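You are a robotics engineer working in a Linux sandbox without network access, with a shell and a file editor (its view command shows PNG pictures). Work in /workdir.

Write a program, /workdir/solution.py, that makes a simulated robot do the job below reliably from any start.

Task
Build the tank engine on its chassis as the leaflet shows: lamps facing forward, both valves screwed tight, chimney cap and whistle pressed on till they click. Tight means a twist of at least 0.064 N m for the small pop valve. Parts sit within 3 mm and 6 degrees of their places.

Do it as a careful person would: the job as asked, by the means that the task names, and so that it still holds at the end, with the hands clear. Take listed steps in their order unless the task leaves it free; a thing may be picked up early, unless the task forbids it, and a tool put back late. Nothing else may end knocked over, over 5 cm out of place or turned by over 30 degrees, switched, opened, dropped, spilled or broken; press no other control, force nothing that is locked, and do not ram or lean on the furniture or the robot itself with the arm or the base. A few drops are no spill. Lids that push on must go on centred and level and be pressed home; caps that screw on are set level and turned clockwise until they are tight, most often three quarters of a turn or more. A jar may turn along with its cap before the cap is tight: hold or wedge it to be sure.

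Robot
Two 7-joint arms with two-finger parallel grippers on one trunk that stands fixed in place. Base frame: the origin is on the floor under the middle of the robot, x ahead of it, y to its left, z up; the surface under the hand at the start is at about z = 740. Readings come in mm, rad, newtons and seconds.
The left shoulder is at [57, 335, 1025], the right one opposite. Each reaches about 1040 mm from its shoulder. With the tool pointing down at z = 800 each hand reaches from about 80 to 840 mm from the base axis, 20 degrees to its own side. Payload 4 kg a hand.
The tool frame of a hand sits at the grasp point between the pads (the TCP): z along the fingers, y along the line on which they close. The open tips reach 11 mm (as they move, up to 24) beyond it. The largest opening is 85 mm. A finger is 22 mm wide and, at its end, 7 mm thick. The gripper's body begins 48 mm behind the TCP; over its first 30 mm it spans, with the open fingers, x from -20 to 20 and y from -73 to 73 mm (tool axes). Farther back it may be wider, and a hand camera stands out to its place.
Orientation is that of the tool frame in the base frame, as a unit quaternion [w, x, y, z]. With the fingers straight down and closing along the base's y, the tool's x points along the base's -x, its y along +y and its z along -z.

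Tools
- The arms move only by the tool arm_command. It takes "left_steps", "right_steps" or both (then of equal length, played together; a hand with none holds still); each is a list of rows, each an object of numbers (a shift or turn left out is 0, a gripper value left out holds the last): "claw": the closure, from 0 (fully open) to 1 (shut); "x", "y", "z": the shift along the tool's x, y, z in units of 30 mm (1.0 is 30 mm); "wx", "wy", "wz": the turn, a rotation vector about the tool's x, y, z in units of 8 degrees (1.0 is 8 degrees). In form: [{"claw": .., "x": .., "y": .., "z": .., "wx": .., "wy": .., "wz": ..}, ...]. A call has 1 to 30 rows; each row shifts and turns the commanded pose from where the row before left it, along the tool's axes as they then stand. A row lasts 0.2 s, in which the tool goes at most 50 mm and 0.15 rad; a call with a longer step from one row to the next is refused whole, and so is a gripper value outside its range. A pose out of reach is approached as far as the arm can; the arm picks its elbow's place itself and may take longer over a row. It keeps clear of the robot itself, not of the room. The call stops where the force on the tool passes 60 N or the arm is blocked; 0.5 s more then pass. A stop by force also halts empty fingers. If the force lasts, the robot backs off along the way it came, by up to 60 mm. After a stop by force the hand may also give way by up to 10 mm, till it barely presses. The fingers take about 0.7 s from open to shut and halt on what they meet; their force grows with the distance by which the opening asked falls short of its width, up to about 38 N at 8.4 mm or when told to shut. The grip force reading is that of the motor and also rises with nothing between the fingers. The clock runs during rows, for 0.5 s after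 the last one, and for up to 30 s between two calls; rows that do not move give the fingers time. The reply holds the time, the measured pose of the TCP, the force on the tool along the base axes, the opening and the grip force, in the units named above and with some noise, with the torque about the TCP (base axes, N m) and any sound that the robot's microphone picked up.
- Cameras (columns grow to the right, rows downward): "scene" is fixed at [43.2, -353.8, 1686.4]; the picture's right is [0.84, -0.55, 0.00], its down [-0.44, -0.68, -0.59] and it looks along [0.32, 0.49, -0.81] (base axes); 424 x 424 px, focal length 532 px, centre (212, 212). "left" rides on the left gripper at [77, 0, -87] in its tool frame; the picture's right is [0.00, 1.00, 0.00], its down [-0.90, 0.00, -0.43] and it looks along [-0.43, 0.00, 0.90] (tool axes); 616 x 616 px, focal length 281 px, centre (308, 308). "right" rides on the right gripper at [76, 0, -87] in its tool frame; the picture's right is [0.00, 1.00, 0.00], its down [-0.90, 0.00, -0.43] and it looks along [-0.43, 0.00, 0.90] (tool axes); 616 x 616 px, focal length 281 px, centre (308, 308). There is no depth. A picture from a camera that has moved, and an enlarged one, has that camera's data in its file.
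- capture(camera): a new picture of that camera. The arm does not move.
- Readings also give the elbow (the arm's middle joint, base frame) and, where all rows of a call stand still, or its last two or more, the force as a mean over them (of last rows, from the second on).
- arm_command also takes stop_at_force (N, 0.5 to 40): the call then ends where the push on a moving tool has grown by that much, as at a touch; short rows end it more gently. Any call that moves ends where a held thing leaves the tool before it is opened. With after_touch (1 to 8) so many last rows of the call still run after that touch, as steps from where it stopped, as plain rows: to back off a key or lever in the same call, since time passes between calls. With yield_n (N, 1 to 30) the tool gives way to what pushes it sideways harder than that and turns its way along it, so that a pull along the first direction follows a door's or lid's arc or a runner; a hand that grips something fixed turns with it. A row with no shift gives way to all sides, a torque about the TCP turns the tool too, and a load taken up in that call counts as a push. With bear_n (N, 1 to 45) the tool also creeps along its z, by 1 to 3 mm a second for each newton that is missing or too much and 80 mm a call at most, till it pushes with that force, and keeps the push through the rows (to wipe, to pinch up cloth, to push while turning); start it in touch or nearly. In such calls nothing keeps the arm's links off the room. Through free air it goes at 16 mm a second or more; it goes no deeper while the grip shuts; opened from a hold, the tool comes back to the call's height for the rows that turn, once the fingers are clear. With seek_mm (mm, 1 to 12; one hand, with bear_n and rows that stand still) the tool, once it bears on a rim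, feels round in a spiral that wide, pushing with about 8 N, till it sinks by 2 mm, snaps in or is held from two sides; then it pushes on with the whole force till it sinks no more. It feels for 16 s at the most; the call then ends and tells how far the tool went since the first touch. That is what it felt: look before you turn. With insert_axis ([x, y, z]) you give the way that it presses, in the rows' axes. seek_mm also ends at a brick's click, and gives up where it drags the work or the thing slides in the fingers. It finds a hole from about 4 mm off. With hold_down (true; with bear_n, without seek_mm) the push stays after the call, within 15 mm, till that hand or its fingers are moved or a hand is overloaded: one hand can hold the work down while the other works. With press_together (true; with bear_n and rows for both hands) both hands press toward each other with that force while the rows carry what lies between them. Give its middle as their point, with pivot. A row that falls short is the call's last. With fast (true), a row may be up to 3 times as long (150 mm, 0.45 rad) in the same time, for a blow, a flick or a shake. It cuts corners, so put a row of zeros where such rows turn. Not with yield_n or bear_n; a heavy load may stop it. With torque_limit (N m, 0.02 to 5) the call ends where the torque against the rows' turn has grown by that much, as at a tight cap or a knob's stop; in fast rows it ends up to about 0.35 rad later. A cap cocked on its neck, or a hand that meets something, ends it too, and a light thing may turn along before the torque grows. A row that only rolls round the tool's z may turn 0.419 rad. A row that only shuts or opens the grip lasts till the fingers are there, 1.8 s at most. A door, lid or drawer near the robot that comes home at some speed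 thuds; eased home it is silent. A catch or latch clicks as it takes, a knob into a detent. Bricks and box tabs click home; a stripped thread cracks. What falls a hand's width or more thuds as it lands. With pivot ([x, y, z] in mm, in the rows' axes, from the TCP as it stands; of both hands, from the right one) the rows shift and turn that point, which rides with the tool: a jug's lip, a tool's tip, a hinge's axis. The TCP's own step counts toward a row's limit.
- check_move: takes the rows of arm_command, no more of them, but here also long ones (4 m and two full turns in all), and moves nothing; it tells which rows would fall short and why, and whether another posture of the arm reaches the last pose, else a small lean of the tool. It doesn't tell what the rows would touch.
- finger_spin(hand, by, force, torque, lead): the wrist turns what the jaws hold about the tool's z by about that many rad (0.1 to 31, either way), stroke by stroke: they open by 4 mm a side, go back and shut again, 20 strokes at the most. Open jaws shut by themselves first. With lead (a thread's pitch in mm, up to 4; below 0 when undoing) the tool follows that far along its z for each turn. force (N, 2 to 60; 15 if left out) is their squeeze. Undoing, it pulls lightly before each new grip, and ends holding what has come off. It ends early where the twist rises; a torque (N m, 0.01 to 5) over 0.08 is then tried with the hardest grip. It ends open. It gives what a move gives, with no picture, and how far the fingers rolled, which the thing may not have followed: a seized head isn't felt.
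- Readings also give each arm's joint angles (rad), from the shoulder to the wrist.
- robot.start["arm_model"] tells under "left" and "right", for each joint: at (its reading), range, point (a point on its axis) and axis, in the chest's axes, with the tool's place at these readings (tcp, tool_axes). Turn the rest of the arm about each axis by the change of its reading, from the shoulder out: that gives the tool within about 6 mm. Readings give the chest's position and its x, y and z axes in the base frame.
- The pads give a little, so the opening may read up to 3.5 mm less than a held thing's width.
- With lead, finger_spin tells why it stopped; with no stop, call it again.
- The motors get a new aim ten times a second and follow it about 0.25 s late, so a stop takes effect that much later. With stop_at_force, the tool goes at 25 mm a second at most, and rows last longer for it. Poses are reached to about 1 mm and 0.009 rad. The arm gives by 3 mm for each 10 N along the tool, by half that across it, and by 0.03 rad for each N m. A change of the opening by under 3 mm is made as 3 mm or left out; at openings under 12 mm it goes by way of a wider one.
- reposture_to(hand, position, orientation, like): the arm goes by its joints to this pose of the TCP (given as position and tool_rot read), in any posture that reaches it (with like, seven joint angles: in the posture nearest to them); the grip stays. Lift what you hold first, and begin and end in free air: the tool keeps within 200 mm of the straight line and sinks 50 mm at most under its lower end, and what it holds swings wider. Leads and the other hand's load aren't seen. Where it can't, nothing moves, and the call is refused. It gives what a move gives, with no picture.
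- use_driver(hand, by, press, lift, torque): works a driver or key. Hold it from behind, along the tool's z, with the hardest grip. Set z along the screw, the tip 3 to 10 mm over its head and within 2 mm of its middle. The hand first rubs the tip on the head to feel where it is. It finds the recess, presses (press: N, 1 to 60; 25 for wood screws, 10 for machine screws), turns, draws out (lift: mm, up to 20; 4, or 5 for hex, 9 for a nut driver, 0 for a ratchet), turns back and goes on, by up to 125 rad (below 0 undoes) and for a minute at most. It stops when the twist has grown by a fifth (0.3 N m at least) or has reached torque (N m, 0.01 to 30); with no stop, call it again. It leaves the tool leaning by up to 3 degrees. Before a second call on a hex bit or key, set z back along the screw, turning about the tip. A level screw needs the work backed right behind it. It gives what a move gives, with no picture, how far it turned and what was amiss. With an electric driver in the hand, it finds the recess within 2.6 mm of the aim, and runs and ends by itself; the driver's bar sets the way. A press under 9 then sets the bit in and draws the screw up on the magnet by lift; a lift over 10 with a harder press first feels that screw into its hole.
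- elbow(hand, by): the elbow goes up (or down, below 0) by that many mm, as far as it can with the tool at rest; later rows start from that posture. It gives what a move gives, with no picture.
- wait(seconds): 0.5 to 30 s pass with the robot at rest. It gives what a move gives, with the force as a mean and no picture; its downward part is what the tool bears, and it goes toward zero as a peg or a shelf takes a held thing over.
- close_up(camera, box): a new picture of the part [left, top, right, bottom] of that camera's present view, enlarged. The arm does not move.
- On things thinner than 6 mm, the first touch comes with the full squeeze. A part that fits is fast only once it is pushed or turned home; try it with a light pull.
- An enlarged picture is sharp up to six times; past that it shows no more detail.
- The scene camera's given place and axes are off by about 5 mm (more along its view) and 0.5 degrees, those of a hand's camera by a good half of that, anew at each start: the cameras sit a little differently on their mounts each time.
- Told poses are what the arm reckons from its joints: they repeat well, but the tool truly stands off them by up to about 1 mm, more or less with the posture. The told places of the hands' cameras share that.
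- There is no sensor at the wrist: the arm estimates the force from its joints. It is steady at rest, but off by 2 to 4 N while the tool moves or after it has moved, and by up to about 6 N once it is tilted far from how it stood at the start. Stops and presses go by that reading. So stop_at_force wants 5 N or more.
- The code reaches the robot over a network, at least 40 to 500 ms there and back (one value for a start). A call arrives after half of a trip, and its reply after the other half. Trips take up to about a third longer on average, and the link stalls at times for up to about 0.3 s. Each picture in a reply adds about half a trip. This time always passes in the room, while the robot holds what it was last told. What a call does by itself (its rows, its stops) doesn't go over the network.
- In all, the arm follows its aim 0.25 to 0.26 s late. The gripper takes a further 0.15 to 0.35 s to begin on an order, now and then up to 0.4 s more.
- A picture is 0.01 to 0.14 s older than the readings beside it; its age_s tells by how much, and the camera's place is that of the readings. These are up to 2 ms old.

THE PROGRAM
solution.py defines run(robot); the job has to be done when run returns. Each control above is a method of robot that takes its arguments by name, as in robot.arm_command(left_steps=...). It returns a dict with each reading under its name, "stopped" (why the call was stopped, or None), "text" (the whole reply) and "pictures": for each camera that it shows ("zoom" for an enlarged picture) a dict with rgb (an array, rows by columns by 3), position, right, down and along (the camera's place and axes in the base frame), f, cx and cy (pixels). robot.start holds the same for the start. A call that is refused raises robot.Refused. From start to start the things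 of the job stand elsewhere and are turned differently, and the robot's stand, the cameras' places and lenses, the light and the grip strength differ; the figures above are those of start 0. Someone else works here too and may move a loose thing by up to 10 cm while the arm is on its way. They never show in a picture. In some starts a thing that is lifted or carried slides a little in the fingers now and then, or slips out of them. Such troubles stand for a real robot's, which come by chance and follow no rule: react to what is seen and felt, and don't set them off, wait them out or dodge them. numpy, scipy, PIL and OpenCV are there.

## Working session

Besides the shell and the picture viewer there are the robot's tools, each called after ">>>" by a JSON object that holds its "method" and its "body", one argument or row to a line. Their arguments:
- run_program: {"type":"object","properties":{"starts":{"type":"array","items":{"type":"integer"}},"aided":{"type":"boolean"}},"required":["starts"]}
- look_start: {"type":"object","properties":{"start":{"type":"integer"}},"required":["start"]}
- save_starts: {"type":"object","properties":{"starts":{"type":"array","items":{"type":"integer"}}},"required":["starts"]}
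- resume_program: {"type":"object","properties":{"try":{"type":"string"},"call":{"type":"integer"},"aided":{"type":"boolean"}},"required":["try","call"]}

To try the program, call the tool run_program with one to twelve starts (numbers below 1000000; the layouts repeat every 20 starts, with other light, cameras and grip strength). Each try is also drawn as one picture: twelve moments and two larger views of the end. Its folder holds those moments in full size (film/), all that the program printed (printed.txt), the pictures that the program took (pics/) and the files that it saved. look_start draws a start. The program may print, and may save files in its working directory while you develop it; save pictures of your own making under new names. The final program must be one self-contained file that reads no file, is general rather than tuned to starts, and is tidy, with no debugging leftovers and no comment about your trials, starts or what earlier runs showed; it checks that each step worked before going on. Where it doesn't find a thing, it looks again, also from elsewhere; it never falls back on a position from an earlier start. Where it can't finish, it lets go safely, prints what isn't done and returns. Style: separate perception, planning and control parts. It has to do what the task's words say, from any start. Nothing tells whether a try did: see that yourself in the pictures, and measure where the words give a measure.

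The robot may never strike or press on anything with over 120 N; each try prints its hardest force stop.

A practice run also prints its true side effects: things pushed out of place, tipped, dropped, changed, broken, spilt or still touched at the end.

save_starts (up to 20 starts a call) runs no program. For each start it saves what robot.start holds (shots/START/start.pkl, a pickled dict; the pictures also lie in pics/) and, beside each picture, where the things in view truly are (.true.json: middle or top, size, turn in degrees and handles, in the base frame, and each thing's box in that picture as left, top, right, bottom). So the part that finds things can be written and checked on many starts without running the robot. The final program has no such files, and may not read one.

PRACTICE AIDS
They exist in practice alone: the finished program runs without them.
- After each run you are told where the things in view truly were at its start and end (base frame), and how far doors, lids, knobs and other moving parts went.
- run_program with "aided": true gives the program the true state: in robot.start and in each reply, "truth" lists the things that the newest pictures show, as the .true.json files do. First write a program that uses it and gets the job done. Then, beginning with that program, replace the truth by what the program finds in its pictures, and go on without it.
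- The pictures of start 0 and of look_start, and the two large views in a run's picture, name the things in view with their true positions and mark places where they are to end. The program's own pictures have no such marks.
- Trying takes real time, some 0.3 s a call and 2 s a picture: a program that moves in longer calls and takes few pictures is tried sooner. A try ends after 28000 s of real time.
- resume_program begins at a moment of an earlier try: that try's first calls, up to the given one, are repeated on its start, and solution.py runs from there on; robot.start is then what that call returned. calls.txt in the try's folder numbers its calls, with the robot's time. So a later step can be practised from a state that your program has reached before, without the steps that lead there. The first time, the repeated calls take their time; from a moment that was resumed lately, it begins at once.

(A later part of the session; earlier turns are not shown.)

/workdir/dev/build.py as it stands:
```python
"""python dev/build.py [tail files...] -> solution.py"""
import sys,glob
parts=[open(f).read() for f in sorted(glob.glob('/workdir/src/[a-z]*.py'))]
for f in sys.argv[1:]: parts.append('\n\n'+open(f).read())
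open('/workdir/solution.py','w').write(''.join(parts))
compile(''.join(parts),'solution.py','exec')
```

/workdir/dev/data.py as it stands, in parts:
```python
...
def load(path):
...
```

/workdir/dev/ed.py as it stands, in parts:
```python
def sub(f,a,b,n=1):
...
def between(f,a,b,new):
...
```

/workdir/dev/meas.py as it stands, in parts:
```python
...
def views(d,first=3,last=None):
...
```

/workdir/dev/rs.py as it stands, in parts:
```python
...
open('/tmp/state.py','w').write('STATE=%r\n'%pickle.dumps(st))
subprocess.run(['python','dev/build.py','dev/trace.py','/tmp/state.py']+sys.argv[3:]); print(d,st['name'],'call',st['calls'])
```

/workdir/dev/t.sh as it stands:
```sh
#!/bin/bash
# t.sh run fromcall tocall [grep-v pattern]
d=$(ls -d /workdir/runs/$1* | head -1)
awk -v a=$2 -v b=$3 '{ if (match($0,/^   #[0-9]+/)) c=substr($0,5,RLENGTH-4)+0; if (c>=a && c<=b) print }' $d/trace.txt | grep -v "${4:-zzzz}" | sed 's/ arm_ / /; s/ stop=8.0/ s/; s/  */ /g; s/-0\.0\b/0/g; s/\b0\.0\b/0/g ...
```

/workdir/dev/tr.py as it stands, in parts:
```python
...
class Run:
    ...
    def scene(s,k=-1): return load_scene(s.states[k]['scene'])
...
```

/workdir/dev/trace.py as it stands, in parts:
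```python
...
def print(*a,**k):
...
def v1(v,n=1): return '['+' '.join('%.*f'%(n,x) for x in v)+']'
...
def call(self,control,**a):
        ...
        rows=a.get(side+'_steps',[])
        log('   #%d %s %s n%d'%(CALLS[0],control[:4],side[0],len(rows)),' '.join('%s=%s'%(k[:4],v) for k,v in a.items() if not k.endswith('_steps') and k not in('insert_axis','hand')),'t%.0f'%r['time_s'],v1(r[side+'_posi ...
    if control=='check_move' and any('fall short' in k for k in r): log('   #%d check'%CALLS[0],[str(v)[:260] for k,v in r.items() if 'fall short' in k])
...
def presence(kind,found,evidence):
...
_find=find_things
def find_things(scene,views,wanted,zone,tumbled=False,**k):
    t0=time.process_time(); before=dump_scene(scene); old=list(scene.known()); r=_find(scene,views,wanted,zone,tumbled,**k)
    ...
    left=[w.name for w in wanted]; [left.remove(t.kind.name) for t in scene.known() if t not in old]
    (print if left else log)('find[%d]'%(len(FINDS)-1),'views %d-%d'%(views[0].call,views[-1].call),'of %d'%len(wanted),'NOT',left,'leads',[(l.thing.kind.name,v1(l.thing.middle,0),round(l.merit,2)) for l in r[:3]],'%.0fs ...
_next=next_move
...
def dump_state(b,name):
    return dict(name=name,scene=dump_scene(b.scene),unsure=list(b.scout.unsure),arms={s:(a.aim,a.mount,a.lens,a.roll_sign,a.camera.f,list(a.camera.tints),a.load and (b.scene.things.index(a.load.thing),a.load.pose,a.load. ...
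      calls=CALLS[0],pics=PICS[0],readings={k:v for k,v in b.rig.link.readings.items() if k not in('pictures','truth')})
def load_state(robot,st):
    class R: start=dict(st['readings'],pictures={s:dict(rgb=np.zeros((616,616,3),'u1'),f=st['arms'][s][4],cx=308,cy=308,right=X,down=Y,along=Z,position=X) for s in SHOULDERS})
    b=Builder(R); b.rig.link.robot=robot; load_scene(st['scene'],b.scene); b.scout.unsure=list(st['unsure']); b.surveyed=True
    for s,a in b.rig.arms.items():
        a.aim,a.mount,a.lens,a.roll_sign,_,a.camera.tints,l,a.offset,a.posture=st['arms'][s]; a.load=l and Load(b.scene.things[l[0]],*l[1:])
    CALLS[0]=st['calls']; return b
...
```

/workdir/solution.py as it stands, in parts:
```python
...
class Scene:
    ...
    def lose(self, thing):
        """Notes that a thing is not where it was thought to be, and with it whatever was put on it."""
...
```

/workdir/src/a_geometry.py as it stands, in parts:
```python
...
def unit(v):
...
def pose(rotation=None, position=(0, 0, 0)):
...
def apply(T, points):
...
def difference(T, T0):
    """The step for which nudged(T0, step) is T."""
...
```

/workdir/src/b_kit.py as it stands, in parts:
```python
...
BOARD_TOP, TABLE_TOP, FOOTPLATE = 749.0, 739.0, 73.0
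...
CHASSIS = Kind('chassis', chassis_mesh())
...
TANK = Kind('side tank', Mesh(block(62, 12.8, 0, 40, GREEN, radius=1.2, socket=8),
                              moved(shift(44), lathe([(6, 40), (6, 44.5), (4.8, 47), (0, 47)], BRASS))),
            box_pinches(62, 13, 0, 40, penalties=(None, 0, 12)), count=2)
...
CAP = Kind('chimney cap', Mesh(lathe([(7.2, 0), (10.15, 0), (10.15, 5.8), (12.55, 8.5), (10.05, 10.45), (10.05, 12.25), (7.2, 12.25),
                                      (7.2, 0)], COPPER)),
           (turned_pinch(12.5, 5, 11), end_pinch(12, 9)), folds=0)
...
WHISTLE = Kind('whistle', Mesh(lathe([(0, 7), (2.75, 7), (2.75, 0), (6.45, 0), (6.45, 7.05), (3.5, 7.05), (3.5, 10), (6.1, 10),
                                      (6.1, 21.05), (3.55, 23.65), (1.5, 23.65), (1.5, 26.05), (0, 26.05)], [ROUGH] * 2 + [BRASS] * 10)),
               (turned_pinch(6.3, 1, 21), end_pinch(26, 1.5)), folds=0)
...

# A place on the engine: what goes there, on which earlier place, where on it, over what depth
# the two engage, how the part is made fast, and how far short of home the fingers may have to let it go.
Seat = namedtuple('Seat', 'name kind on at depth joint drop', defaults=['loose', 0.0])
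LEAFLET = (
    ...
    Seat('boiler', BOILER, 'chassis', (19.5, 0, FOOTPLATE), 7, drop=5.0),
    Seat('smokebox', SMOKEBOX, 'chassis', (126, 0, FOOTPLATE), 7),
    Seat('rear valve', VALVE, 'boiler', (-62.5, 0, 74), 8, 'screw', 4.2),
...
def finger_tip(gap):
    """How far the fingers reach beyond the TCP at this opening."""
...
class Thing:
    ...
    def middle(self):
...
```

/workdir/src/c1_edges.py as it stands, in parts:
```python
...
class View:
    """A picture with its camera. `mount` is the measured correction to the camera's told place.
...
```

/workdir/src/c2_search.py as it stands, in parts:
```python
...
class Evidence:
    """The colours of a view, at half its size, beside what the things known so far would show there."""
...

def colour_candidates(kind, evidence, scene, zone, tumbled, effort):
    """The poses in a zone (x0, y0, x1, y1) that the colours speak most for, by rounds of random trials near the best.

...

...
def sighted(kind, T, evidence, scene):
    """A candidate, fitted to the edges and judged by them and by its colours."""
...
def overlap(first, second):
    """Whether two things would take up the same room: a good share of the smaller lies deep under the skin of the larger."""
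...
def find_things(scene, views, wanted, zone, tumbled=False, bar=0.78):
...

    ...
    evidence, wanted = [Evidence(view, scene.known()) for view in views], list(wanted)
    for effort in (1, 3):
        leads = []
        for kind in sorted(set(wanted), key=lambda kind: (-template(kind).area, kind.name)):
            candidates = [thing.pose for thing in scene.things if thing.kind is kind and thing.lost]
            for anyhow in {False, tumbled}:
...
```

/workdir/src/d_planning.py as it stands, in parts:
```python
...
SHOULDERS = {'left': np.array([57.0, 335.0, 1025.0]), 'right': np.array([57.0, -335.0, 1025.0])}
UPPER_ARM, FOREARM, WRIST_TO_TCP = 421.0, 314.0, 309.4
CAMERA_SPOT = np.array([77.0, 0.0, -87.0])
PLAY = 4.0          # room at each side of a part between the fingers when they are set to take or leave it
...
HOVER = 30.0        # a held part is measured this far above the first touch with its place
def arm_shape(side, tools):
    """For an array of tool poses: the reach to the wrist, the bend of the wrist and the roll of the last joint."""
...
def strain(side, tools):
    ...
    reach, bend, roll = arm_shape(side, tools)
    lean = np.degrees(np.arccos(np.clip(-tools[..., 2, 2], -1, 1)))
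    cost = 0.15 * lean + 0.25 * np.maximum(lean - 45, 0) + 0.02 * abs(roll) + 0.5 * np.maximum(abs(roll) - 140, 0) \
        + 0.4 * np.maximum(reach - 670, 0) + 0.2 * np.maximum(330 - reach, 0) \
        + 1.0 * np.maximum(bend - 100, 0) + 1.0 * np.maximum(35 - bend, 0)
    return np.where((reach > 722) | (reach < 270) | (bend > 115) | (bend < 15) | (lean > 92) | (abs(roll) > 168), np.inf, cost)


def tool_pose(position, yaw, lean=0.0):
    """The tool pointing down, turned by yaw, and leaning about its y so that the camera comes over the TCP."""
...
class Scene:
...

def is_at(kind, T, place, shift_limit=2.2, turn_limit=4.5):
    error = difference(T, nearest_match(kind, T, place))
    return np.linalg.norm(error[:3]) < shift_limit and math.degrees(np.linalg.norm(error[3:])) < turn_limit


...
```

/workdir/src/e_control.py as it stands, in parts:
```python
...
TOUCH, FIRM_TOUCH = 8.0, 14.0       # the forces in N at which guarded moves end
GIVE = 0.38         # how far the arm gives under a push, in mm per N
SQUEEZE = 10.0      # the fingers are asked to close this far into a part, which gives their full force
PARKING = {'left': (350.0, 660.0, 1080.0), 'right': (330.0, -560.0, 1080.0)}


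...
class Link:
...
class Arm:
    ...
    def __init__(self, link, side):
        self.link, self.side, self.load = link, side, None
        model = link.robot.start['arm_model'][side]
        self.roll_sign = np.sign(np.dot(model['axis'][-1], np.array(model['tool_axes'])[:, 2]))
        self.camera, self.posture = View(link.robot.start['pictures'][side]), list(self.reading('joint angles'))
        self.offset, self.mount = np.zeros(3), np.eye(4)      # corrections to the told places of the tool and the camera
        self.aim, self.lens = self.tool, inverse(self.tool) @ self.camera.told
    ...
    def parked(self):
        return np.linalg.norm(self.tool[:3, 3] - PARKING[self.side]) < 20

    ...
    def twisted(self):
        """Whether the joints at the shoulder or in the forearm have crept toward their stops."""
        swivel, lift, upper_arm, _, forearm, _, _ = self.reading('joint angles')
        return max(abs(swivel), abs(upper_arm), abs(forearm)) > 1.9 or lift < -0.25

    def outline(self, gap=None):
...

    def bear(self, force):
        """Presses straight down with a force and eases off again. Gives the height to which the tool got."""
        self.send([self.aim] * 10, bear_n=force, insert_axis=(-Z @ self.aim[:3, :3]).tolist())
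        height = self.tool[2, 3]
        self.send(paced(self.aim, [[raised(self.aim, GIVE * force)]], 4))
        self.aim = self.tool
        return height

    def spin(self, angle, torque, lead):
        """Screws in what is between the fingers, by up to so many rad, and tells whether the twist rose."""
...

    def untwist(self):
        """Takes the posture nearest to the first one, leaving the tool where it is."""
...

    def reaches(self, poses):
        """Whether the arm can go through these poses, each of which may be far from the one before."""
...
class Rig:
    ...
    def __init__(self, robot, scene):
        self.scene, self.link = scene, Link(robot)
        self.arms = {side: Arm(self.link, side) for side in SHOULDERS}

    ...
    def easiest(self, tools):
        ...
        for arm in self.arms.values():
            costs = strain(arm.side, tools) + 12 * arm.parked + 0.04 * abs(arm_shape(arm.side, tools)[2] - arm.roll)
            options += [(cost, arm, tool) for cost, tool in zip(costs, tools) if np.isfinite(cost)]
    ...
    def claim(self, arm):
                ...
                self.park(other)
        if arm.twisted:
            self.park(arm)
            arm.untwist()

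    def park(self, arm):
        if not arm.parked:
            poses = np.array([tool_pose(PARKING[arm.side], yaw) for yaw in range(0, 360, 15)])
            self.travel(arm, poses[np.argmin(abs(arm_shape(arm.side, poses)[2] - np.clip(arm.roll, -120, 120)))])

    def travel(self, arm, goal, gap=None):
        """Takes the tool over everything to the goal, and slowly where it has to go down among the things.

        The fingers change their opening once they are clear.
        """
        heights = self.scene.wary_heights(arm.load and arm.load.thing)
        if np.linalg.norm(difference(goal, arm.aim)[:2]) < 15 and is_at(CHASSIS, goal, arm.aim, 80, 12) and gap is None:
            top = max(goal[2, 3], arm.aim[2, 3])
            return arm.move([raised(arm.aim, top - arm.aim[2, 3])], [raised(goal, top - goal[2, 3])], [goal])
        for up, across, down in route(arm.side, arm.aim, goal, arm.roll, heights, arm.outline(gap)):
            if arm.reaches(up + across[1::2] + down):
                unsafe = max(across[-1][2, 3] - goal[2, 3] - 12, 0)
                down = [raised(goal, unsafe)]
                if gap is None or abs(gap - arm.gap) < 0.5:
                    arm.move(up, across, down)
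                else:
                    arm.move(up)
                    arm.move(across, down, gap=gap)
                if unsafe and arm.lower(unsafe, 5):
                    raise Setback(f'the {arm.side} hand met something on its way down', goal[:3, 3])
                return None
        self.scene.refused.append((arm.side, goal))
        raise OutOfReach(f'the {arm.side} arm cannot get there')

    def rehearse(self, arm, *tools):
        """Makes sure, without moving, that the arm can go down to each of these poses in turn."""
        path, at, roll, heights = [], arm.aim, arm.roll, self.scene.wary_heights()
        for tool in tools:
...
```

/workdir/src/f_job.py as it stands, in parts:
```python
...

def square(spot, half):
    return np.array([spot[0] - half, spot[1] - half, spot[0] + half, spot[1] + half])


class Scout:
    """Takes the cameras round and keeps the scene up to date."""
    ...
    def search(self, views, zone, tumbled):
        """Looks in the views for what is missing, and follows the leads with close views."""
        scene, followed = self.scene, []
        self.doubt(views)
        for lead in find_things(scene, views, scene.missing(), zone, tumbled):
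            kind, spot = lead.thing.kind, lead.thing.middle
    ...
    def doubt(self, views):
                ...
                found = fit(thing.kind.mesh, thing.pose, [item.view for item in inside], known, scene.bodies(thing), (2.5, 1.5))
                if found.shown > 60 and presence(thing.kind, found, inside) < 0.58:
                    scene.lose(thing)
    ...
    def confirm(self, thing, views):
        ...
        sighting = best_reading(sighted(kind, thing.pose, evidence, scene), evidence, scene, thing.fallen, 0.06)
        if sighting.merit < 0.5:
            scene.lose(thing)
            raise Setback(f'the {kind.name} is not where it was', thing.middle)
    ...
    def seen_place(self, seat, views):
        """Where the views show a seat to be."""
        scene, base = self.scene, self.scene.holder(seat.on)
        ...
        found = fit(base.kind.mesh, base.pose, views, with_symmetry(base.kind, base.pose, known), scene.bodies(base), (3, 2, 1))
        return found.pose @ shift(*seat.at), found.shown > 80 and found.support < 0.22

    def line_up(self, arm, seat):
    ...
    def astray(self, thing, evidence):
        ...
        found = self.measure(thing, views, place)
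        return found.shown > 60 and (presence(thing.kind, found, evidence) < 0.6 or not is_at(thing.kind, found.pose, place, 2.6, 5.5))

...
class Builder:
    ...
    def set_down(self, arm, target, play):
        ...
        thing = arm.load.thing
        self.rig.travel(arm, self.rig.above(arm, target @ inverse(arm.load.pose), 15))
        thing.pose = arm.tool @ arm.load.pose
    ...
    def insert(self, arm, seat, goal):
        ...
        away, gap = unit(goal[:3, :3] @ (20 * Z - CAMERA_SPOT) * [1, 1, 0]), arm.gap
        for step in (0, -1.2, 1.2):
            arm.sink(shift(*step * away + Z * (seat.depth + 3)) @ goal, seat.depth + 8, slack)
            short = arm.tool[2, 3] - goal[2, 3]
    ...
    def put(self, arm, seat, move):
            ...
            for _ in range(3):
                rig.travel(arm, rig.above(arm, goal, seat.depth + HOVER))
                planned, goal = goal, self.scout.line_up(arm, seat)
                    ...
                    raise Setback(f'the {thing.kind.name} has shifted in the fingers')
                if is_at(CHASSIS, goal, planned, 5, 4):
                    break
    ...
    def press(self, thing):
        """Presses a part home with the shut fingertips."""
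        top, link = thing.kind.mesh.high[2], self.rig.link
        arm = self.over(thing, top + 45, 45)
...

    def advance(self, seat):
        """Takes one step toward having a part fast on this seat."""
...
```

```bash
cd /workdir; dev/t.sh 021_start0 178 209 'pres\|fitted' | cut -c1-330 | head -50; grep -h -A1 "read " runs/021_start1/trace.txt | grep -B1 confirm | grep read | awk '{n=$2; if ($3 !~ /\[/) n=n$3; printf "%s:%s ", n, $NF} END {print ""}'; python - <<'E'
import pickle
s=pickle.load(open('/workdir/shots/0/start.pkl','rb'))
for k,v in s['arm_model']['right'].items(): print(k,v)
E
```

```text
 #178 l n7 stop=14.0 t320 [424.3 233.3 882.9] F [-2 0 1] q g 26.0 35.7 row 6: TOUCH 
** PUT left side tank [-0.6 -1.8 8. ]
 #179 l n2 t322 [424.3 233.9 894.7] F [2 -1 -0] q g 26.0 34.9 
** left side tank: the left side tank does not go into its place
 #181 l n16 t326 [319.0 506.0 863.2] F [-1 -1 -1] q[-0.6 0.4 0.2 2.1 -0.3 0.9 -0.5] g 26.0 35.1 
 #182 l n10 s t329 [319.8 505.8 818.0] F [0 0 -1] q g 26.0 35.0 
 #184 l n1 t331 [319.7 505.7 818.2] F [0 0 -1] q g 26.0 35.1 
 #185 l n2 s t332 [320.4 506.4 813.1] F [0 -1 0] q g 26.0 35.3 
 #186 l n2 s t334 [321.1 505.8 807.1] F [1 0 -1] q g 26.0 34.6 
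 #187 l n5 s t336 [321.0 506.0 802.6] F [-0 -1 2] q g 26.0 34.6 row 5: TOUCH 
 #188 l n1 t337 [321.1 506.0 802.6] F [-0 -1 1] q g 34.5 0.1 
 #189 l n3 t339 [321.2 506.5 847.5] F [1 -0 1] q g 34.5 0 
 #191 l n2 t341 [321.0 507.4 867.5] F [3 0 -0] q g 34.5 0 
 #192 l n20 t346 [329.8 366.3 965.4] F [-0 -1 0] q[-0.8 0 -0.2 2.2 -0.5 0.9 1.8] g 84.9 0 
 #195 l n12 t352 [279.0 163.9 965.8] F [2 -2 1] q[-1.3 -1.4 -0.7 2.2 -0.9 1.7 0.2] g 84.9 0.1 
 #197 check ['row 20, 21 (row 20: joint 1 at its end (1 is at the shoulder); short by 20.0 mm and 0.017 rad; another posture of the arm reaches the last pose)']
 #198 check ['row 16, 17, 18, 19, 20, 21, 22 (row 16: joint 6, 7 at its end (1 is at the shoulder); short by 28.0 mm and 0.314 rad; another posture of the arm reaches the last pose)']
 #199 check ['row 20, 21 (row 20: joint 1 at its end (1 is at the shoulder); short by 20.0 mm and 0.017 rad; another posture of the arm reaches the last pose)']
 #200 check ['row 16, 17, 18, 19, 20, 21, 22 (row 16: joint 6, 7 at its end (1 is at the shoulder); short by 28.0 mm and 0.314 rad; another posture of the arm reaches the last pose)']
 #201 check ['row 20, 21 (row 20: joint 1 at its end (1 is at the shoulder); short by 20.0 mm and 0.017 rad; another posture of the arm reaches the last pose)']
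 #202 check ['row 16, 17, 18, 19, 20, 21, 22 (row 16: joint 6, 7 at its end (1 is at the shoulder); short by 28.0 mm and 0.314 rad; another posture of the arm reaches the last pose)']
 #203 check ['row 20, 21 (row 20: joint 1 at its end (1 is at the shoulder); short by 20.0 mm and 0.017 rad; another posture of the arm reaches the last pose)']
 #204 check ['row 16, 17, 18, 19, 20, 21, 22 (row 16: joint 6, 7 at its end (1 is at the shoulder); short by 28.0 mm and 0.314 rad; another posture of the arm reaches the last pose)']
find[3] views 34-35 of 0 NOT [] leads [] 1s
== [2] left side tank call 204
 plan side tank left cost 9 w 26.0 take[3 p4.0 yaw -90 lean 15] leave[4 p4.0 yaw -92 lean 15] tip [5.6 0 30.6] to [425 234 845] 0.2s
 #205 check ['row 20, 21 (row 20: joint 1 at its end (1 is at the shoulder); short by 20.0 mm and 0.017 rad; another posture of the arm reaches the last pose)']
 #206 check ['row 16, 17, 18, 19, 20, 21, 22 (row 16: joint 6, 7 at its end (1 is at the shoulder); short by 28.0 mm and 0.314 rad; another posture of the arm reaches the last pose)']
** left side tank: the left arm cannot get there
== [3] left side tank call 206
 plan side tank left cost 9 w 26.0 take[3 p4.0 yaw -90 lean 15] leave[4 p4.0 yaw -92 lean 15] tip [5.6 0 30.6] to [425 234 845] 0.1s
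 #207 check ['row 20, 21 (row 20: joint 1 at its end (1 is at the shoulder); short by 20.0 mm and 0.017 rad; another posture of the arm reaches the last pose)']
 #208 check ['row 16, 17, 18, 19, 20, 21, 22 (row 16: joint 6, 7 at its end (1 is at the shoulder); short by 28.0 mm and 0.314 rad; another posture of the arm reaches the last pose)']
** left side tank: the left arm cannot get there
== [4] left side tank call 208
 plan side tank left cost 9 w 26.0 take[3 p4.0 yaw -90 lean 15] leave[4 p4.0 yaw -92 lean 15] tip [5.6 0 30.6] to [425 234 845] 0.2s
 #209 check ['row 20, 21 (row 20: joint 1 at its end (1 is at the shoulder); short by 20.0 mm and 0.017 rad; another posture of the arm reaches the last pose)']
sidetank:m1.28 sidetank:m1.27 sidetank:m1.29 sidetank:m1.28 boiler:m1.04 boiler:m0.97 smokebox:m1.16 smokebox:m1.23 valve:m1.38 valve:m1.33 valve:m1.38 valve:m1.28 valve:m1.37 valve:m1.28 fillerlid:m1.22 fillerlid:m1.17 fillerlid:m1.23 fillerlid:m1.14 domecover:m1.38 domecover:m1.33 chimney:m1.25 chimney:m1.28 chimneycap:m1.32 chimneycap:m1.28 bunker:m1.16 bunker:m1.09 coal:m1.38 coal:m1.32 cab:m1.12 cab:m1.13 roof:m1.16 roof:m1.12 whistle:m1.24 whistle:m1.25 
at [0.09355, 0.6065, -0.64019, 1.21457, 0.35203, 1.42908, 2.44852]
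range [[-3.05433, 3.05433], [-2.19911, 2.19911], [-3.05433, 3.05433], [0.03491, 2.53073], [-3.05433, 3.05433], [-2.04204, 2.04204], [-3.05433, 3.05433]]
point [[60.0, -330.0, -128.4], [60.5, -335.4, 0.0], [180.5, -330.5, 172.9], [296.3, -314.5, 347.9], [451.2, -177.6, 320.5], [531.6, -110.3, 305.4], [531.5, -110.4, 138.0]]
axis [[0.0, 0.0, 1.0], [-0.0935, 0.9956, 0.0], [-0.5675, -0.0533, -0.8216], [-0.5636, 0.7526, 0.3405], [-0.7605, -0.6337, 0.142], [-0.6403, 0.7682, -0.0009], [-0.0001, 0.0011, 1.0]]
slides [False, False, False, False, False, False, False]
tcp [531.5, -110.5, -4.1]
tool_axes [[-1.0, -0.0018, -0.0001], [-0.0018, 1.0, -0.0011], [0.0001, -0.0011, -1.0]]
```

```bash
cd /workdir; grep -h "pres doubt" runs/021_start1/trace.txt runs/018*/trace.txt runs/017*/trace.txt | sort | uniq -c | head -20; dev/t.sh 021_start1 1055 1068 | grep -i "coal\|bunker" | cut -c1-150; cat dev/ed.py; sed -n 1,75p src/a_geometry.py
```

```text
      1   pres doubt cab 0.37
      1   pres doubt chimney cap 0.74
      1   pres doubt lamp 0.74
 fit[352] measure coal [195, 198] at [467.8 342.4 869.8] d [1.9 -0.2 3.6] [-0.6 -3.4 -0.4] sup 0.64 n623 
 pres astray coal 1.09
 fit[354] measure coal [218, 219, 220] at [468.8 343.4 867.6] d [2.9 0 2.0] [-0.5 -0.7 -0.2] sup 0.68 n1464 
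 pres astray coal 1.13
** The coal is not on its seat.
 read coal [462.8 339.1 892.0] yaw 117 tilt 155 s0.53 g0.66 m0.86 FLIP from m0.84
def sub(f,a,b,n=1):
    f='/workdir/src/'+f if not f.startswith(('dev','/')) else f
    s=open(f).read(); assert a in s,(f,a); open(f,'w').write(s.replace(a,b) if n==0 else s.replace(a,b,n))
def between(f,a,b,new):
    f='/workdir/src/'+f if not f.startswith(('dev','/')) else f
    s=open(f).read(); i=s.index(a); j=s.index(b,i+1) if b else len(s); open(f,'w').write(s[:i]+new+s[j:])
"""Builds the tank engine on its chassis, in the order of the leaflet.

Lengths are in mm and angles in degrees unless noted. A pose is a 4 x 4 matrix.
The file has five parts: geometry, the kit, perception, planning, and control with the job itself.
"""
import contextlib
import itertools
import math
from collections import Counter, namedtuple
from dataclasses import dataclass
from functools import cached_property, lru_cache

import cv2
import numpy as np
from scipy.spatial import ConvexHull
from scipy.spatial.transform import Rotation

# ======================================================================================
# Geometry
# ======================================================================================

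X, Y, Z = np.eye(3)


def unit(v):
    v = np.asarray(v, float)
    return v / np.maximum(np.linalg.norm(v, axis=-1, keepdims=True), 1e-12)


def pose(rotation=None, position=(0, 0, 0)):
    T = np.eye(4)
    if rotation is not None:
        T[:3, :3] = rotation
    T[:3, 3] = position
    return T


def shift(x=0.0, y=0.0, z=0.0):
    return pose(position=(x, y, z))


def turn(axis, degrees):
    return pose(Rotation.from_rotvec(unit(axis) * math.radians(degrees)).as_matrix())


def inverse(T):
    return pose(T[:3, :3].T, -T[:3, :3].T @ T[:3, 3])


def apply(T, points):
    return np.asarray(points, float) @ T[:3, :3].T + T[:3, 3]


def rotation_vector(R):
    return Rotation.from_matrix(R).as_rotvec()


def angle_between(a, b):
    return math.degrees(math.acos(float(np.clip(unit(a) @ unit(b), -1, 1))))


def yaw_of(T):
    return math.degrees(math.atan2(T[1, 0] - T[0, 1], T[0, 0] + T[1, 1]))


def swing(a, b):
    """The shortest turn that takes direction a to direction b."""
    axis = np.cross(unit(a), unit(b))
    if np.linalg.norm(axis) < 1e-9:
        axis = np.cross(a, X if abs(unit(a)[0]) < 0.9 else Y)
    return turn(axis, angle_between(a, b))


def nudged(T, step):
    """T shifted by step[:3] and turned about its own origin by step[3:] (rad), in the outer axes."""
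```

```bash
cd /workdir; cat > /tmp/e1.py <<'E'
exec(open('/workdir/dev/ed.py').read())
# generic pose comparison
sub('d_planning.py','''def is_at(kind, T, place, shift_limit=2.2, turn_limit=4.5):
    error = difference(T, nearest_match(kind, T, place))
    return np.linalg.norm(error[:3]) < shift_limit and math.degrees(np.linalg.norm(error[3:])) < turn_limit
''','''def close(T, other, shift_limit, turn_limit):
    error = difference(T, other)
    return np.linalg.norm(error[:3]) < shift_limit and math.degrees(np.linalg.norm(error[3:])) < turn_limit


def is_at(kind, T, place, shift_limit=3.0, turn_limit=5.0):
    return close(T, nearest_match(kind, T, place), shift_limit, turn_limit)
''')
sub('e_control.py','is_at(CHASSIS, goal, arm.aim, 80, 12)','close(goal, arm.aim, 80, 12)')
sub('f_job.py','is_at(CHASSIS, goal, planned, 5, 4)','close(goal, planned, 5, 4)')
# keep the wrist away from above the shoulder
sub('d_planning.py','''    lean = np.degrees(np.arccos(np.clip(-tools[..., 2, 2], -1, 1)))
    cost =''','''    lean = np.degrees(np.arccos(np.clip(-tools[..., 2, 2], -1, 1)))
    spread = np.linalg.norm((tools[..., :3, 3] - WRIST_TO_TCP * tools[..., :3, 2] - SHOULDERS[side])[..., :2], axis=-1)
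    cost =''')
sub('d_planning.py','0.2 * np.maximum(330 - reach, 0)','0.2 * np.maximum(350 - reach, 0) + 0.2 * np.maximum(240 - spread, 0)')
sub('d_planning.py','(reach < 270) |','(reach < 270) | (spread < 120) |')
sub('d_planning.py','''CAMERA_SPOT =''','''PARKED = {'left': (-0.84, 0.3, 0, 1.39, 0, 1.45), 'right': (-0.69, 0.11, 0, 1.64, 0, 1.39)}      # the first six joints, in rad
CAMERA_SPOT =''')
sub('d_planning.py','''def tool_pose(''','''class Chain:
    """The joints of an arm."""

    def __init__(self, model, chest):
        self.zero, self.limits, self.chest = np.array(model['at']), np.array(model['range']).T, chest
        self.joints, self.tool = list(zip(np.array(model['axis']), np.array(model['point']))), pose(np.array(model['tool_axes']), model['tcp'])

    def tools(self, angles):
        """The tool's pose for each row of joint angles."""
        result = self.chest
        for (axis, point), change in zip(self.joints, (angles - self.zero).T):
            turns = np.tile(np.eye(4), (len(change), 1, 1))
            turns[:, :3, :3] = Rotation.from_rotvec(change[:, None] * unit(axis)).as_matrix()
            result = result @ shift(*point) @ turns @ shift(*-point)
        return result @ self.tool


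def way_by_joints(chain, start, end, heights, points, random):
    """Joint angles, short steps apart, that lead to the end with the hand high over everything and in front of the robot."""
    ways = []
    for spread in np.linspace(0, 1, 150):
        via = np.clip((start + end) / 2 + spread * random.normal(size=7) * [0.8, 0.6, 0.8, 0.6, 1, 1, 0], *chain.limits * 0.95)
        path = np.concatenate([np.linspace(start, via, 13)[1:], np.linspace(via, end, 13)[1:]])
        tools, length = chain.tools(path), abs(via - start).max() + abs(end - via).max()
        spots = tools[:, :3, 3]
        outside = np.maximum(np.maximum((230, -800, 0) - spots, spots - (680, 850, 1550)), 0).sum(1)
        ways.append((3 * heights.lift_for(points, tools, 70).sum() + outside.sum() + 60 * length, path, length))
    _, path, length = min(ways, key=lambda way: way[0])
    stride = 12 if length < 1 else 6 if length < 2.4 else 4 if length < 4 else 3
    return path[stride - 1::stride]


def tool_pose(''')
# control
sub('e_control.py','''GIVE = 0.38         # how far the arm gives under a push, in mm per N
''','')
sub('e_control.py','''PARKING = {'left': (350.0, 660.0, 1080.0), 'right': (330.0, -560.0, 1080.0)}
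''','')
sub('e_control.py','''        model = link.robot.start['arm_model'][side]
''','''        start = link.robot.start
        model, chest = start['arm_model'][side], pose(np.array(start['chest axes']).T, start['chest position'])
        self.chain, self.camera = Chain(model, chest), View(start['pictures'][side])
        self.parking = self.chain.tools(np.array([[*PARKED[side], 0]]))[0, :3, 3]
''')
sub('e_control.py','''        self.camera, self.posture = View(link.robot.start['pictures'][side]), list(self.reading('joint angles'))
''','')
sub('e_control.py','PARKING[self.side]','self.parking')
sub('e_control.py','PARKING[arm.side]','arm.parking')
sub('e_control.py','''        """Whether the joints at the shoulder or in the forearm have crept toward their stops."""
        swivel, lift, upper_arm, _, forearm, _, _ = self.reading('joint angles')
        return max(abs(swivel), abs(upper_arm), abs(forearm)) > 1.9 or lift < -0.25
''','''        """Whether the joints have crept toward their stops, the arm leans back or the wrist has flipped over."""
        swivel, lift, upper_arm, _, forearm, wrist, _ = self.reading('joint angles')
        return max(abs(swivel), abs(upper_arm), abs(forearm)) > 2 or lift < -0.35 or wrist < 0
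''')
between('e_control.py','    def bear(self','    def spin(','''    def bear(self, force):
        """Presses straight down with a force and rises again. Gives the height to which the tool got."""
        self.send([self.aim] * 10, bear_n=force, insert_axis=(-Z @ self.aim[:3, :3]).tolist())
        height = self.tool[2, 3]
        self.send(paced(self.aim, [[raised(self.aim, 60)]], 8))
        self.aim = self.tool
        return height

''')
between('e_control.py','    def untwist(self','    def reaches(','''    def take_posture(self, angles):
        tool = self.chain.tools(angles[None])[0]
        x, y, z, w = Rotation.from_matrix(tool[:3, :3]).as_quat().tolist()
        self.link.call('reposture_to', hand=self.side, position=tool[:3, 3].tolist(), orientation=[w, x, y, z], like=angles.tolist())
        self.aim = self.tool

''')
sub('e_control.py','''        self.scene, self.link = scene, Link(robot)
''','''        self.scene, self.link, self.random = scene, Link(robot), np.random.default_rng(0)
''')
sub('e_control.py','12 * arm.parked','20 * arm.parked')
between('e_control.py','        if arm.twisted:\n            self.park(arm)','    def travel(','''        if arm.twisted:
            self.unwind(arm)

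    def park(self, arm):
        if not arm.parked and not arm.twisted:
            poses = np.array([tool_pose(arm.parking, yaw) for yaw in range(0, 360, 15)])
            with contextlib.suppress(OutOfReach):
                self.travel(arm, poses[np.argmin(abs(arm_shape(arm.side, poses)[2] - np.clip(arm.roll, -120, 120)))])
        if not arm.parked:
            self.unwind(arm)

    def unwind(self, arm):
        """Parks an arm joint by joint, which works from any posture and ends in an easy one."""
        heights = self.scene.wary_heights(arm.load and arm.load.thing)
        rise = heights.lift_for(arm.outline(), arm.aim[None], 70)[0]
        for share in (1, 0.6, 0.3) if rise else ():
            if arm.reaches([raised(arm.aim, share * rise)]):
                arm.move([raised(arm.aim, share * rise)])
                break
        for _ in range(5):
            start = np.array(arm.reading('joint angles'))
            with contextlib.suppress(Setback):
                for angles in way_by_joints(arm.chain, start, np.append(PARKED[arm.side], np.clip(start[6], -2, 2)), heights, arm.outline(), self.random):
                    arm.take_posture(angles)
                return
        raise Setback(f'the {arm.side} arm is stuck in its posture')

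    def carry(self, arm, goal):
        """Takes what the hand holds to the goal, by way of an easy posture if the present one does not lead there."""
        try:
            self.travel(arm, goal)
        except OutOfReach:
            self.unwind(arm)
            self.travel(arm, goal)

''')
# seats
sub('b_kit.py','''# A place on the engine: what goes there, on which earlier place, where on it, over what depth
# the two engage, how the part is made fast, and how far short of home the fingers may have to let it go.
Seat = namedtuple('Seat', 'name kind on at depth joint drop', defaults=['loose', 0.0])''','''# A place on the engine: what goes there, on which earlier place, where on it, over what depth the two engage, how the part
# is made fast, how far short of home the fingers may have to let it go, and how far forward it keeps to pass its neighbour.
Seat = namedtuple('Seat', 'name kind on at depth joint drop berth', defaults=['loose', 0.0, 0.0])
CROWNS = {CAP: 10.5, WHISTLE: 21.3}     # the heights at which the fingertips bear on the parts that click''')
sub('b_kit.py',"(126, 0, FOOTPLATE), 7)","(126, 0, FOOTPLATE), 7, berth=3.0)")
# job
sub('f_job.py','''        for step in (0, -1.2, 1.2):
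            arm.sink(shift''','''        if seat.berth:
            arm.sink(shift(*seat.berth * self.scene.chassis.pose[:3, 0]) @ raised(goal, seat.depth + 9))
        for step in (0, -1.2, 1.2):
            arm.sink(shift''')
sub('f_job.py','self.rig.travel(arm, self.rig.above(arm, target @','self.rig.carry(arm, self.rig.above(arm, target @')
sub('f_job.py','rig.travel(arm, rig.above(arm, goal, seat.depth + HOVER))','rig.carry(arm, rig.above(arm, goal, seat.depth + HOVER))')
between('f_job.py','        top, link = thing.kind.mesh.high[2]','    def advance(','''        crown, link = CROWNS[thing.kind], self.rig.link
        arm = self.over(thing, crown + 48, 45)
        thing.pose = self.sight(arm, thing)
        arm.set_gap(0)
        home, clicks = self.scene.place_of(thing.seat)[2, 3] + crown + finger_tip(0), link.clicks
        arm.sink(pose(arm.aim[:3, :3], [*thing.pose[:2, 3], home + 8]), 13, 10)
        short = arm.bear(CLICK_FORCE) - home
        thing.presses += abs(short) < 2.8
        thing.fast = abs(short) < 2.8 and (link.clicks > clicks or thing.presses > 1)
        print('  PRESS', thing.fast, link.clicks - clicks, round(short, 1))
        arm.set_gap(45)
        self.scout.verify(arm, thing)

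''')
sub('f_job.py','''        scene, followed = self.scene, []
        self.doubt(views)
        for lead in find_things(scene, views, scene.missing(), zone, tumbled):''','''        scene, followed = self.scene, []
        self.doubt(views)
        for lead in find_things(scene, views, scene.missing(), zone, tumbled):''')
sub('c2_search.py','''    for effort in (1, 3):
        leads = []''','''    leads = []
    for effort in (1, 3) if views else ():
        leads = []''')
sub('f_job.py','presence(thing.kind, found, inside) < 0.58:','presence(thing.kind, found, inside) < (0.8 if 35 < thing.kind.mesh.radius < 150 else 0.58):')
sub('f_job.py','''        if sighting.merit < 0.5:
            scene.lose''','''        if sighting.merit < 1.05:
            sighting = max([sighting] + nearby(thing, evidence, scene), key=lambda rival: rival.merit + 0.1 * (rival is sighting))
        if sighting.merit < 0.6:
            scene.lose''')
sub('c2_search.py','''def find_things(''','''def nearby(thing, evidence, scene):
    """Sightings of a thing round the spot where it was. A long one that has been pushed lengthwise still half shows at that spot."""
    zone = square(thing.middle, 25 + thing.kind.mesh.radius)
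    found = [sighted(thing.kind, T, evidence, scene) for T in colour_candidates(thing.kind, evidence, scene, zone, False, 1)]
    return [sighting for sighting in found if not any(overlap(sighting.thing, other) for other in scene.known(scene.board, scene.chassis, thing))]


def find_things(''')
sub('f_job.py','''def square(spot, half):
    return np.array([spot[0] - half, spot[1] - half, spot[0] + half, spot[1] + half])


''','')
sub('c2_search.py','''def colour_candidates(''','''def square(spot, half):
    return np.array([spot[0] - half, spot[1] - half, spot[0] + half, spot[1] + half])


def colour_candidates(''')
sub('f_job.py','found.pose, place, 2.6, 5.5','found.pose, place, 4, 5.5')
sub('f_job.py','''        return found.pose @ shift(*seat.at), found.shown > 80 and found.support < 0.22
''','''        slid = (apply(found.pose, seat.at) - apply(base.pose, seat.at)) * [1, 1, 0]
        if found.shown > 100 and found.support > 0.45 and np.linalg.norm(slid) > 1.5:
            scene.shift(scene.chassis, shift(*slid - unit(slid)) @ scene.chassis.pose)
        return found.pose @ shift(*seat.at), found.shown > 80 and found.support < 0.22
''')
sub('f_job.py','"""Where the views show a seat to be."""','"""Where the views show a seat to be, and whether its part is gone. The scene follows an engine that has slid."""')
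sub('dev/trace.py',",a.offset,a.posture)",",a.offset,None)")
sub('dev/trace.py',"l,a.offset,a.posture=st","l,a.offset,_=st")
sub('dev/trace.py',"'views %d-%d'%(views[0].call,views[-1].call)","'views',[v.call for v in views[:1]+views[-1:]]")
sub('dev/trace.py',"class R: start=dict(st['readings'],","class R: start=dict(robot.start if 'arm_model' in robot.start else {},**st['readings']) | dict(")
sub('dev/trace.py',"' '.join('%s=%s'%(k[:4],v) for k,v in a.items() if not k.endswith('_steps') and k not in('insert_axis','hand'))","' '.join('%s=%s'%(k[:4],v1(v) if k=='like' else v) for k,v in a.items() if not k.endswith('_steps') and k not in('insert_axis','hand','position','orientation'))")
E
python /tmp/e1.py && python dev/build.py dev/trace.py && cat > /tmp/t1.py <<'E'
exec(open('/workdir/dev/tr.py').read())
import pickle,time
s=pickle.load(open('/workdir/shots/0/start.pkl','rb')); print([k for k in s if 'chest' in k])
r=Run('021_start0'); sc=r.scene(1)
for side,q in [('left',[-1.3,-1.4,-0.7,2.2,-0.9,1.7,0.2]),('right',[1.5,-0.9,1.1,1.7,-2.4,-1.8,2.4]),('right',[1.6,1.0,0.5,1.7,-1.0,-1.0,0.1])]:
    ch=Chain(s['arm_model'][side],pose(np.array(s['chest axes']).T,s['chest position']))
    print(ch.tools(np.array([q,[*PARKED[side],0]]))[:,:3,3].round())
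    t=time.time(); w=way_by_joints(ch,np.array(q),np.append(PARKED[side],0),sc.wary_heights(),hand_points(85),np.random.default_rng(0))
    print(np.column_stack([w.round(1),ch.tools(w)[:,:3,3].round()]),time.time()-t)
# the tank pushed lengthwise
for k,i in [(0,24),(1,28),(1,29)]:
    sc=r.scene(k); th=min(sc.loose(TANK),key=lambda t:t.middle[0]); v=r.view(i); ev=[Evidence(v,sc.known(th))]; t=time.time()
    print([(x.thing.pose[:3,3].round(1),round(x.merit,2)) for x in nearby(th,ev,sc)],time.time()-t)
E
python /tmp/t1.py
```

```text
['chest position', 'chest axes']
[[ 272.  150.  965.]
 [ 353.  655. 1080.]]
[[  -1.2   -1.    -0.5    2.    -0.7    1.6    0.2  276.   197.  1104. ]
 [  -1.1   -0.5   -0.4    1.8   -0.4    1.6    0.1  297.   326.  1186. ]
 [  -1.    -0.1   -0.2    1.6   -0.2    1.5    0.   330.   494.  1175. ]
 [  -0.8    0.3    0.     1.4    0.     1.4    0.   353.   655.  1080. ]] 1.9049081802368164
[[ 336. -528. 1073.]
 [ 336. -555. 1078.]]
[[   1.1   -0.7    0.9    1.7   -2.    -1.3    2.   432.  -662.  1235. ]
 [   0.8   -0.6    0.7    1.7   -1.5   -0.7    1.6  454.  -665.  1467. ]
 [   0.4   -0.4    0.5    1.7   -1.1   -0.2    1.2  513.  -531.  1538. ]
 [   0.    -0.2    0.4    1.7   -0.7    0.4    0.8  574.  -456.  1411. ]
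 [  -0.3   -0.1    0.2    1.7   -0.4    0.9    0.4  523.  -491.  1203. ]
 [  -0.7    0.1    0.     1.6    0.     1.4    0.   336.  -555.  1078. ]] 0.9783940315246582
[[ 473.  284. 1011.]
 [ 336. -555. 1078.]]
[[   1.     0.4    0.2    1.7   -0.4   -0.4    0.1  621.   172.  1199. ]
 [   0.3   -0.1   -0.1    1.6    0.2    0.3    0.   588.  -125.  1407. ]
 [  -0.2   -0.    -0.     1.6    0.1    0.8    0.   560.  -425.  1191. ]
 [  -0.7    0.1    0.     1.6    0.     1.4    0.   336.  -555.  1078. ]] 0.8990163803100586
[(array([321.1, 530.4, 749. ]), 1.31), (array([321. , 541.8, 748.9]), 1.28), (array([370.1, 484.5, 749. ]), 0.53), (array([320.9, 575.7, 748.9]), 1.31)] 0.9603631496429443
[(array([321.3, 530.6, 748.9]), 1.36), (array([321.3, 545.7, 748.9]), 1.32), (array([321.2, 572.1, 749. ]), 1.32), (array([321.5, 497.8, 748.9]), 0.71), (array([321.2, 563.5, 749. ]), 1.16)] 0.6574385166168213
[(array([321.3, 530.8, 748.9]), 1.36), (array([321.2, 552.6, 748.8]), 1.37), (array([321.3, 523.9, 748.9]), 1.04), (array([283.3, 465.1, 743.3]), 0.44), (array([358.9, 447.6, 749.1]), 0.4)] 0.537604570388794
```

```bash
cd /workdir; cat > /tmp/e2.py <<'E'
exec(open('/workdir/dev/ed.py').read())
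between('f_job.py','        if sighting.merit < 1.05:','            scene.lose(thing)\n            raise Setback(f\'the {kind.name} is not where','''        if sighting.merit < 0.6 or sighting.merit < 1 and any(rival.merit > sighting.merit + 0.25 for rival in nearby(thing, evidence, scene)):
''')
E
python /tmp/e2.py && python dev/build.py dev/trace.py && sed -n '/def confirm/,/def gauge/p' solution.py
```

```text
    def confirm(self, thing, views):
        """Measures a loose thing closely. It is lost if the views do not show it."""
        scene, kind = self.scene, thing.kind
        evidence = [Evidence(view, scene.known(thing)) for view in views]
        sighting = best_reading(sighted(kind, thing.pose, evidence, scene), evidence, scene, thing.fallen, 0.06)
        if sighting.merit < 0.6 or sighting.merit < 1 and any(rival.merit > sighting.merit + 0.25 for rival in nearby(thing, evidence, scene)):
            scene.lose(thing)
            raise Setback(f'the {kind.name} is not where it was', thing.middle)
        T = sighting.thing.pose
        known = lying_loose(kind, T, 1.5, levelled(kind, T, scene) is not None)
        thing.pose = fit(kind.mesh, T, views, known, scene.bodies(thing), (1.5, 1)).pose

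    def gauge(self, arm, view):
```

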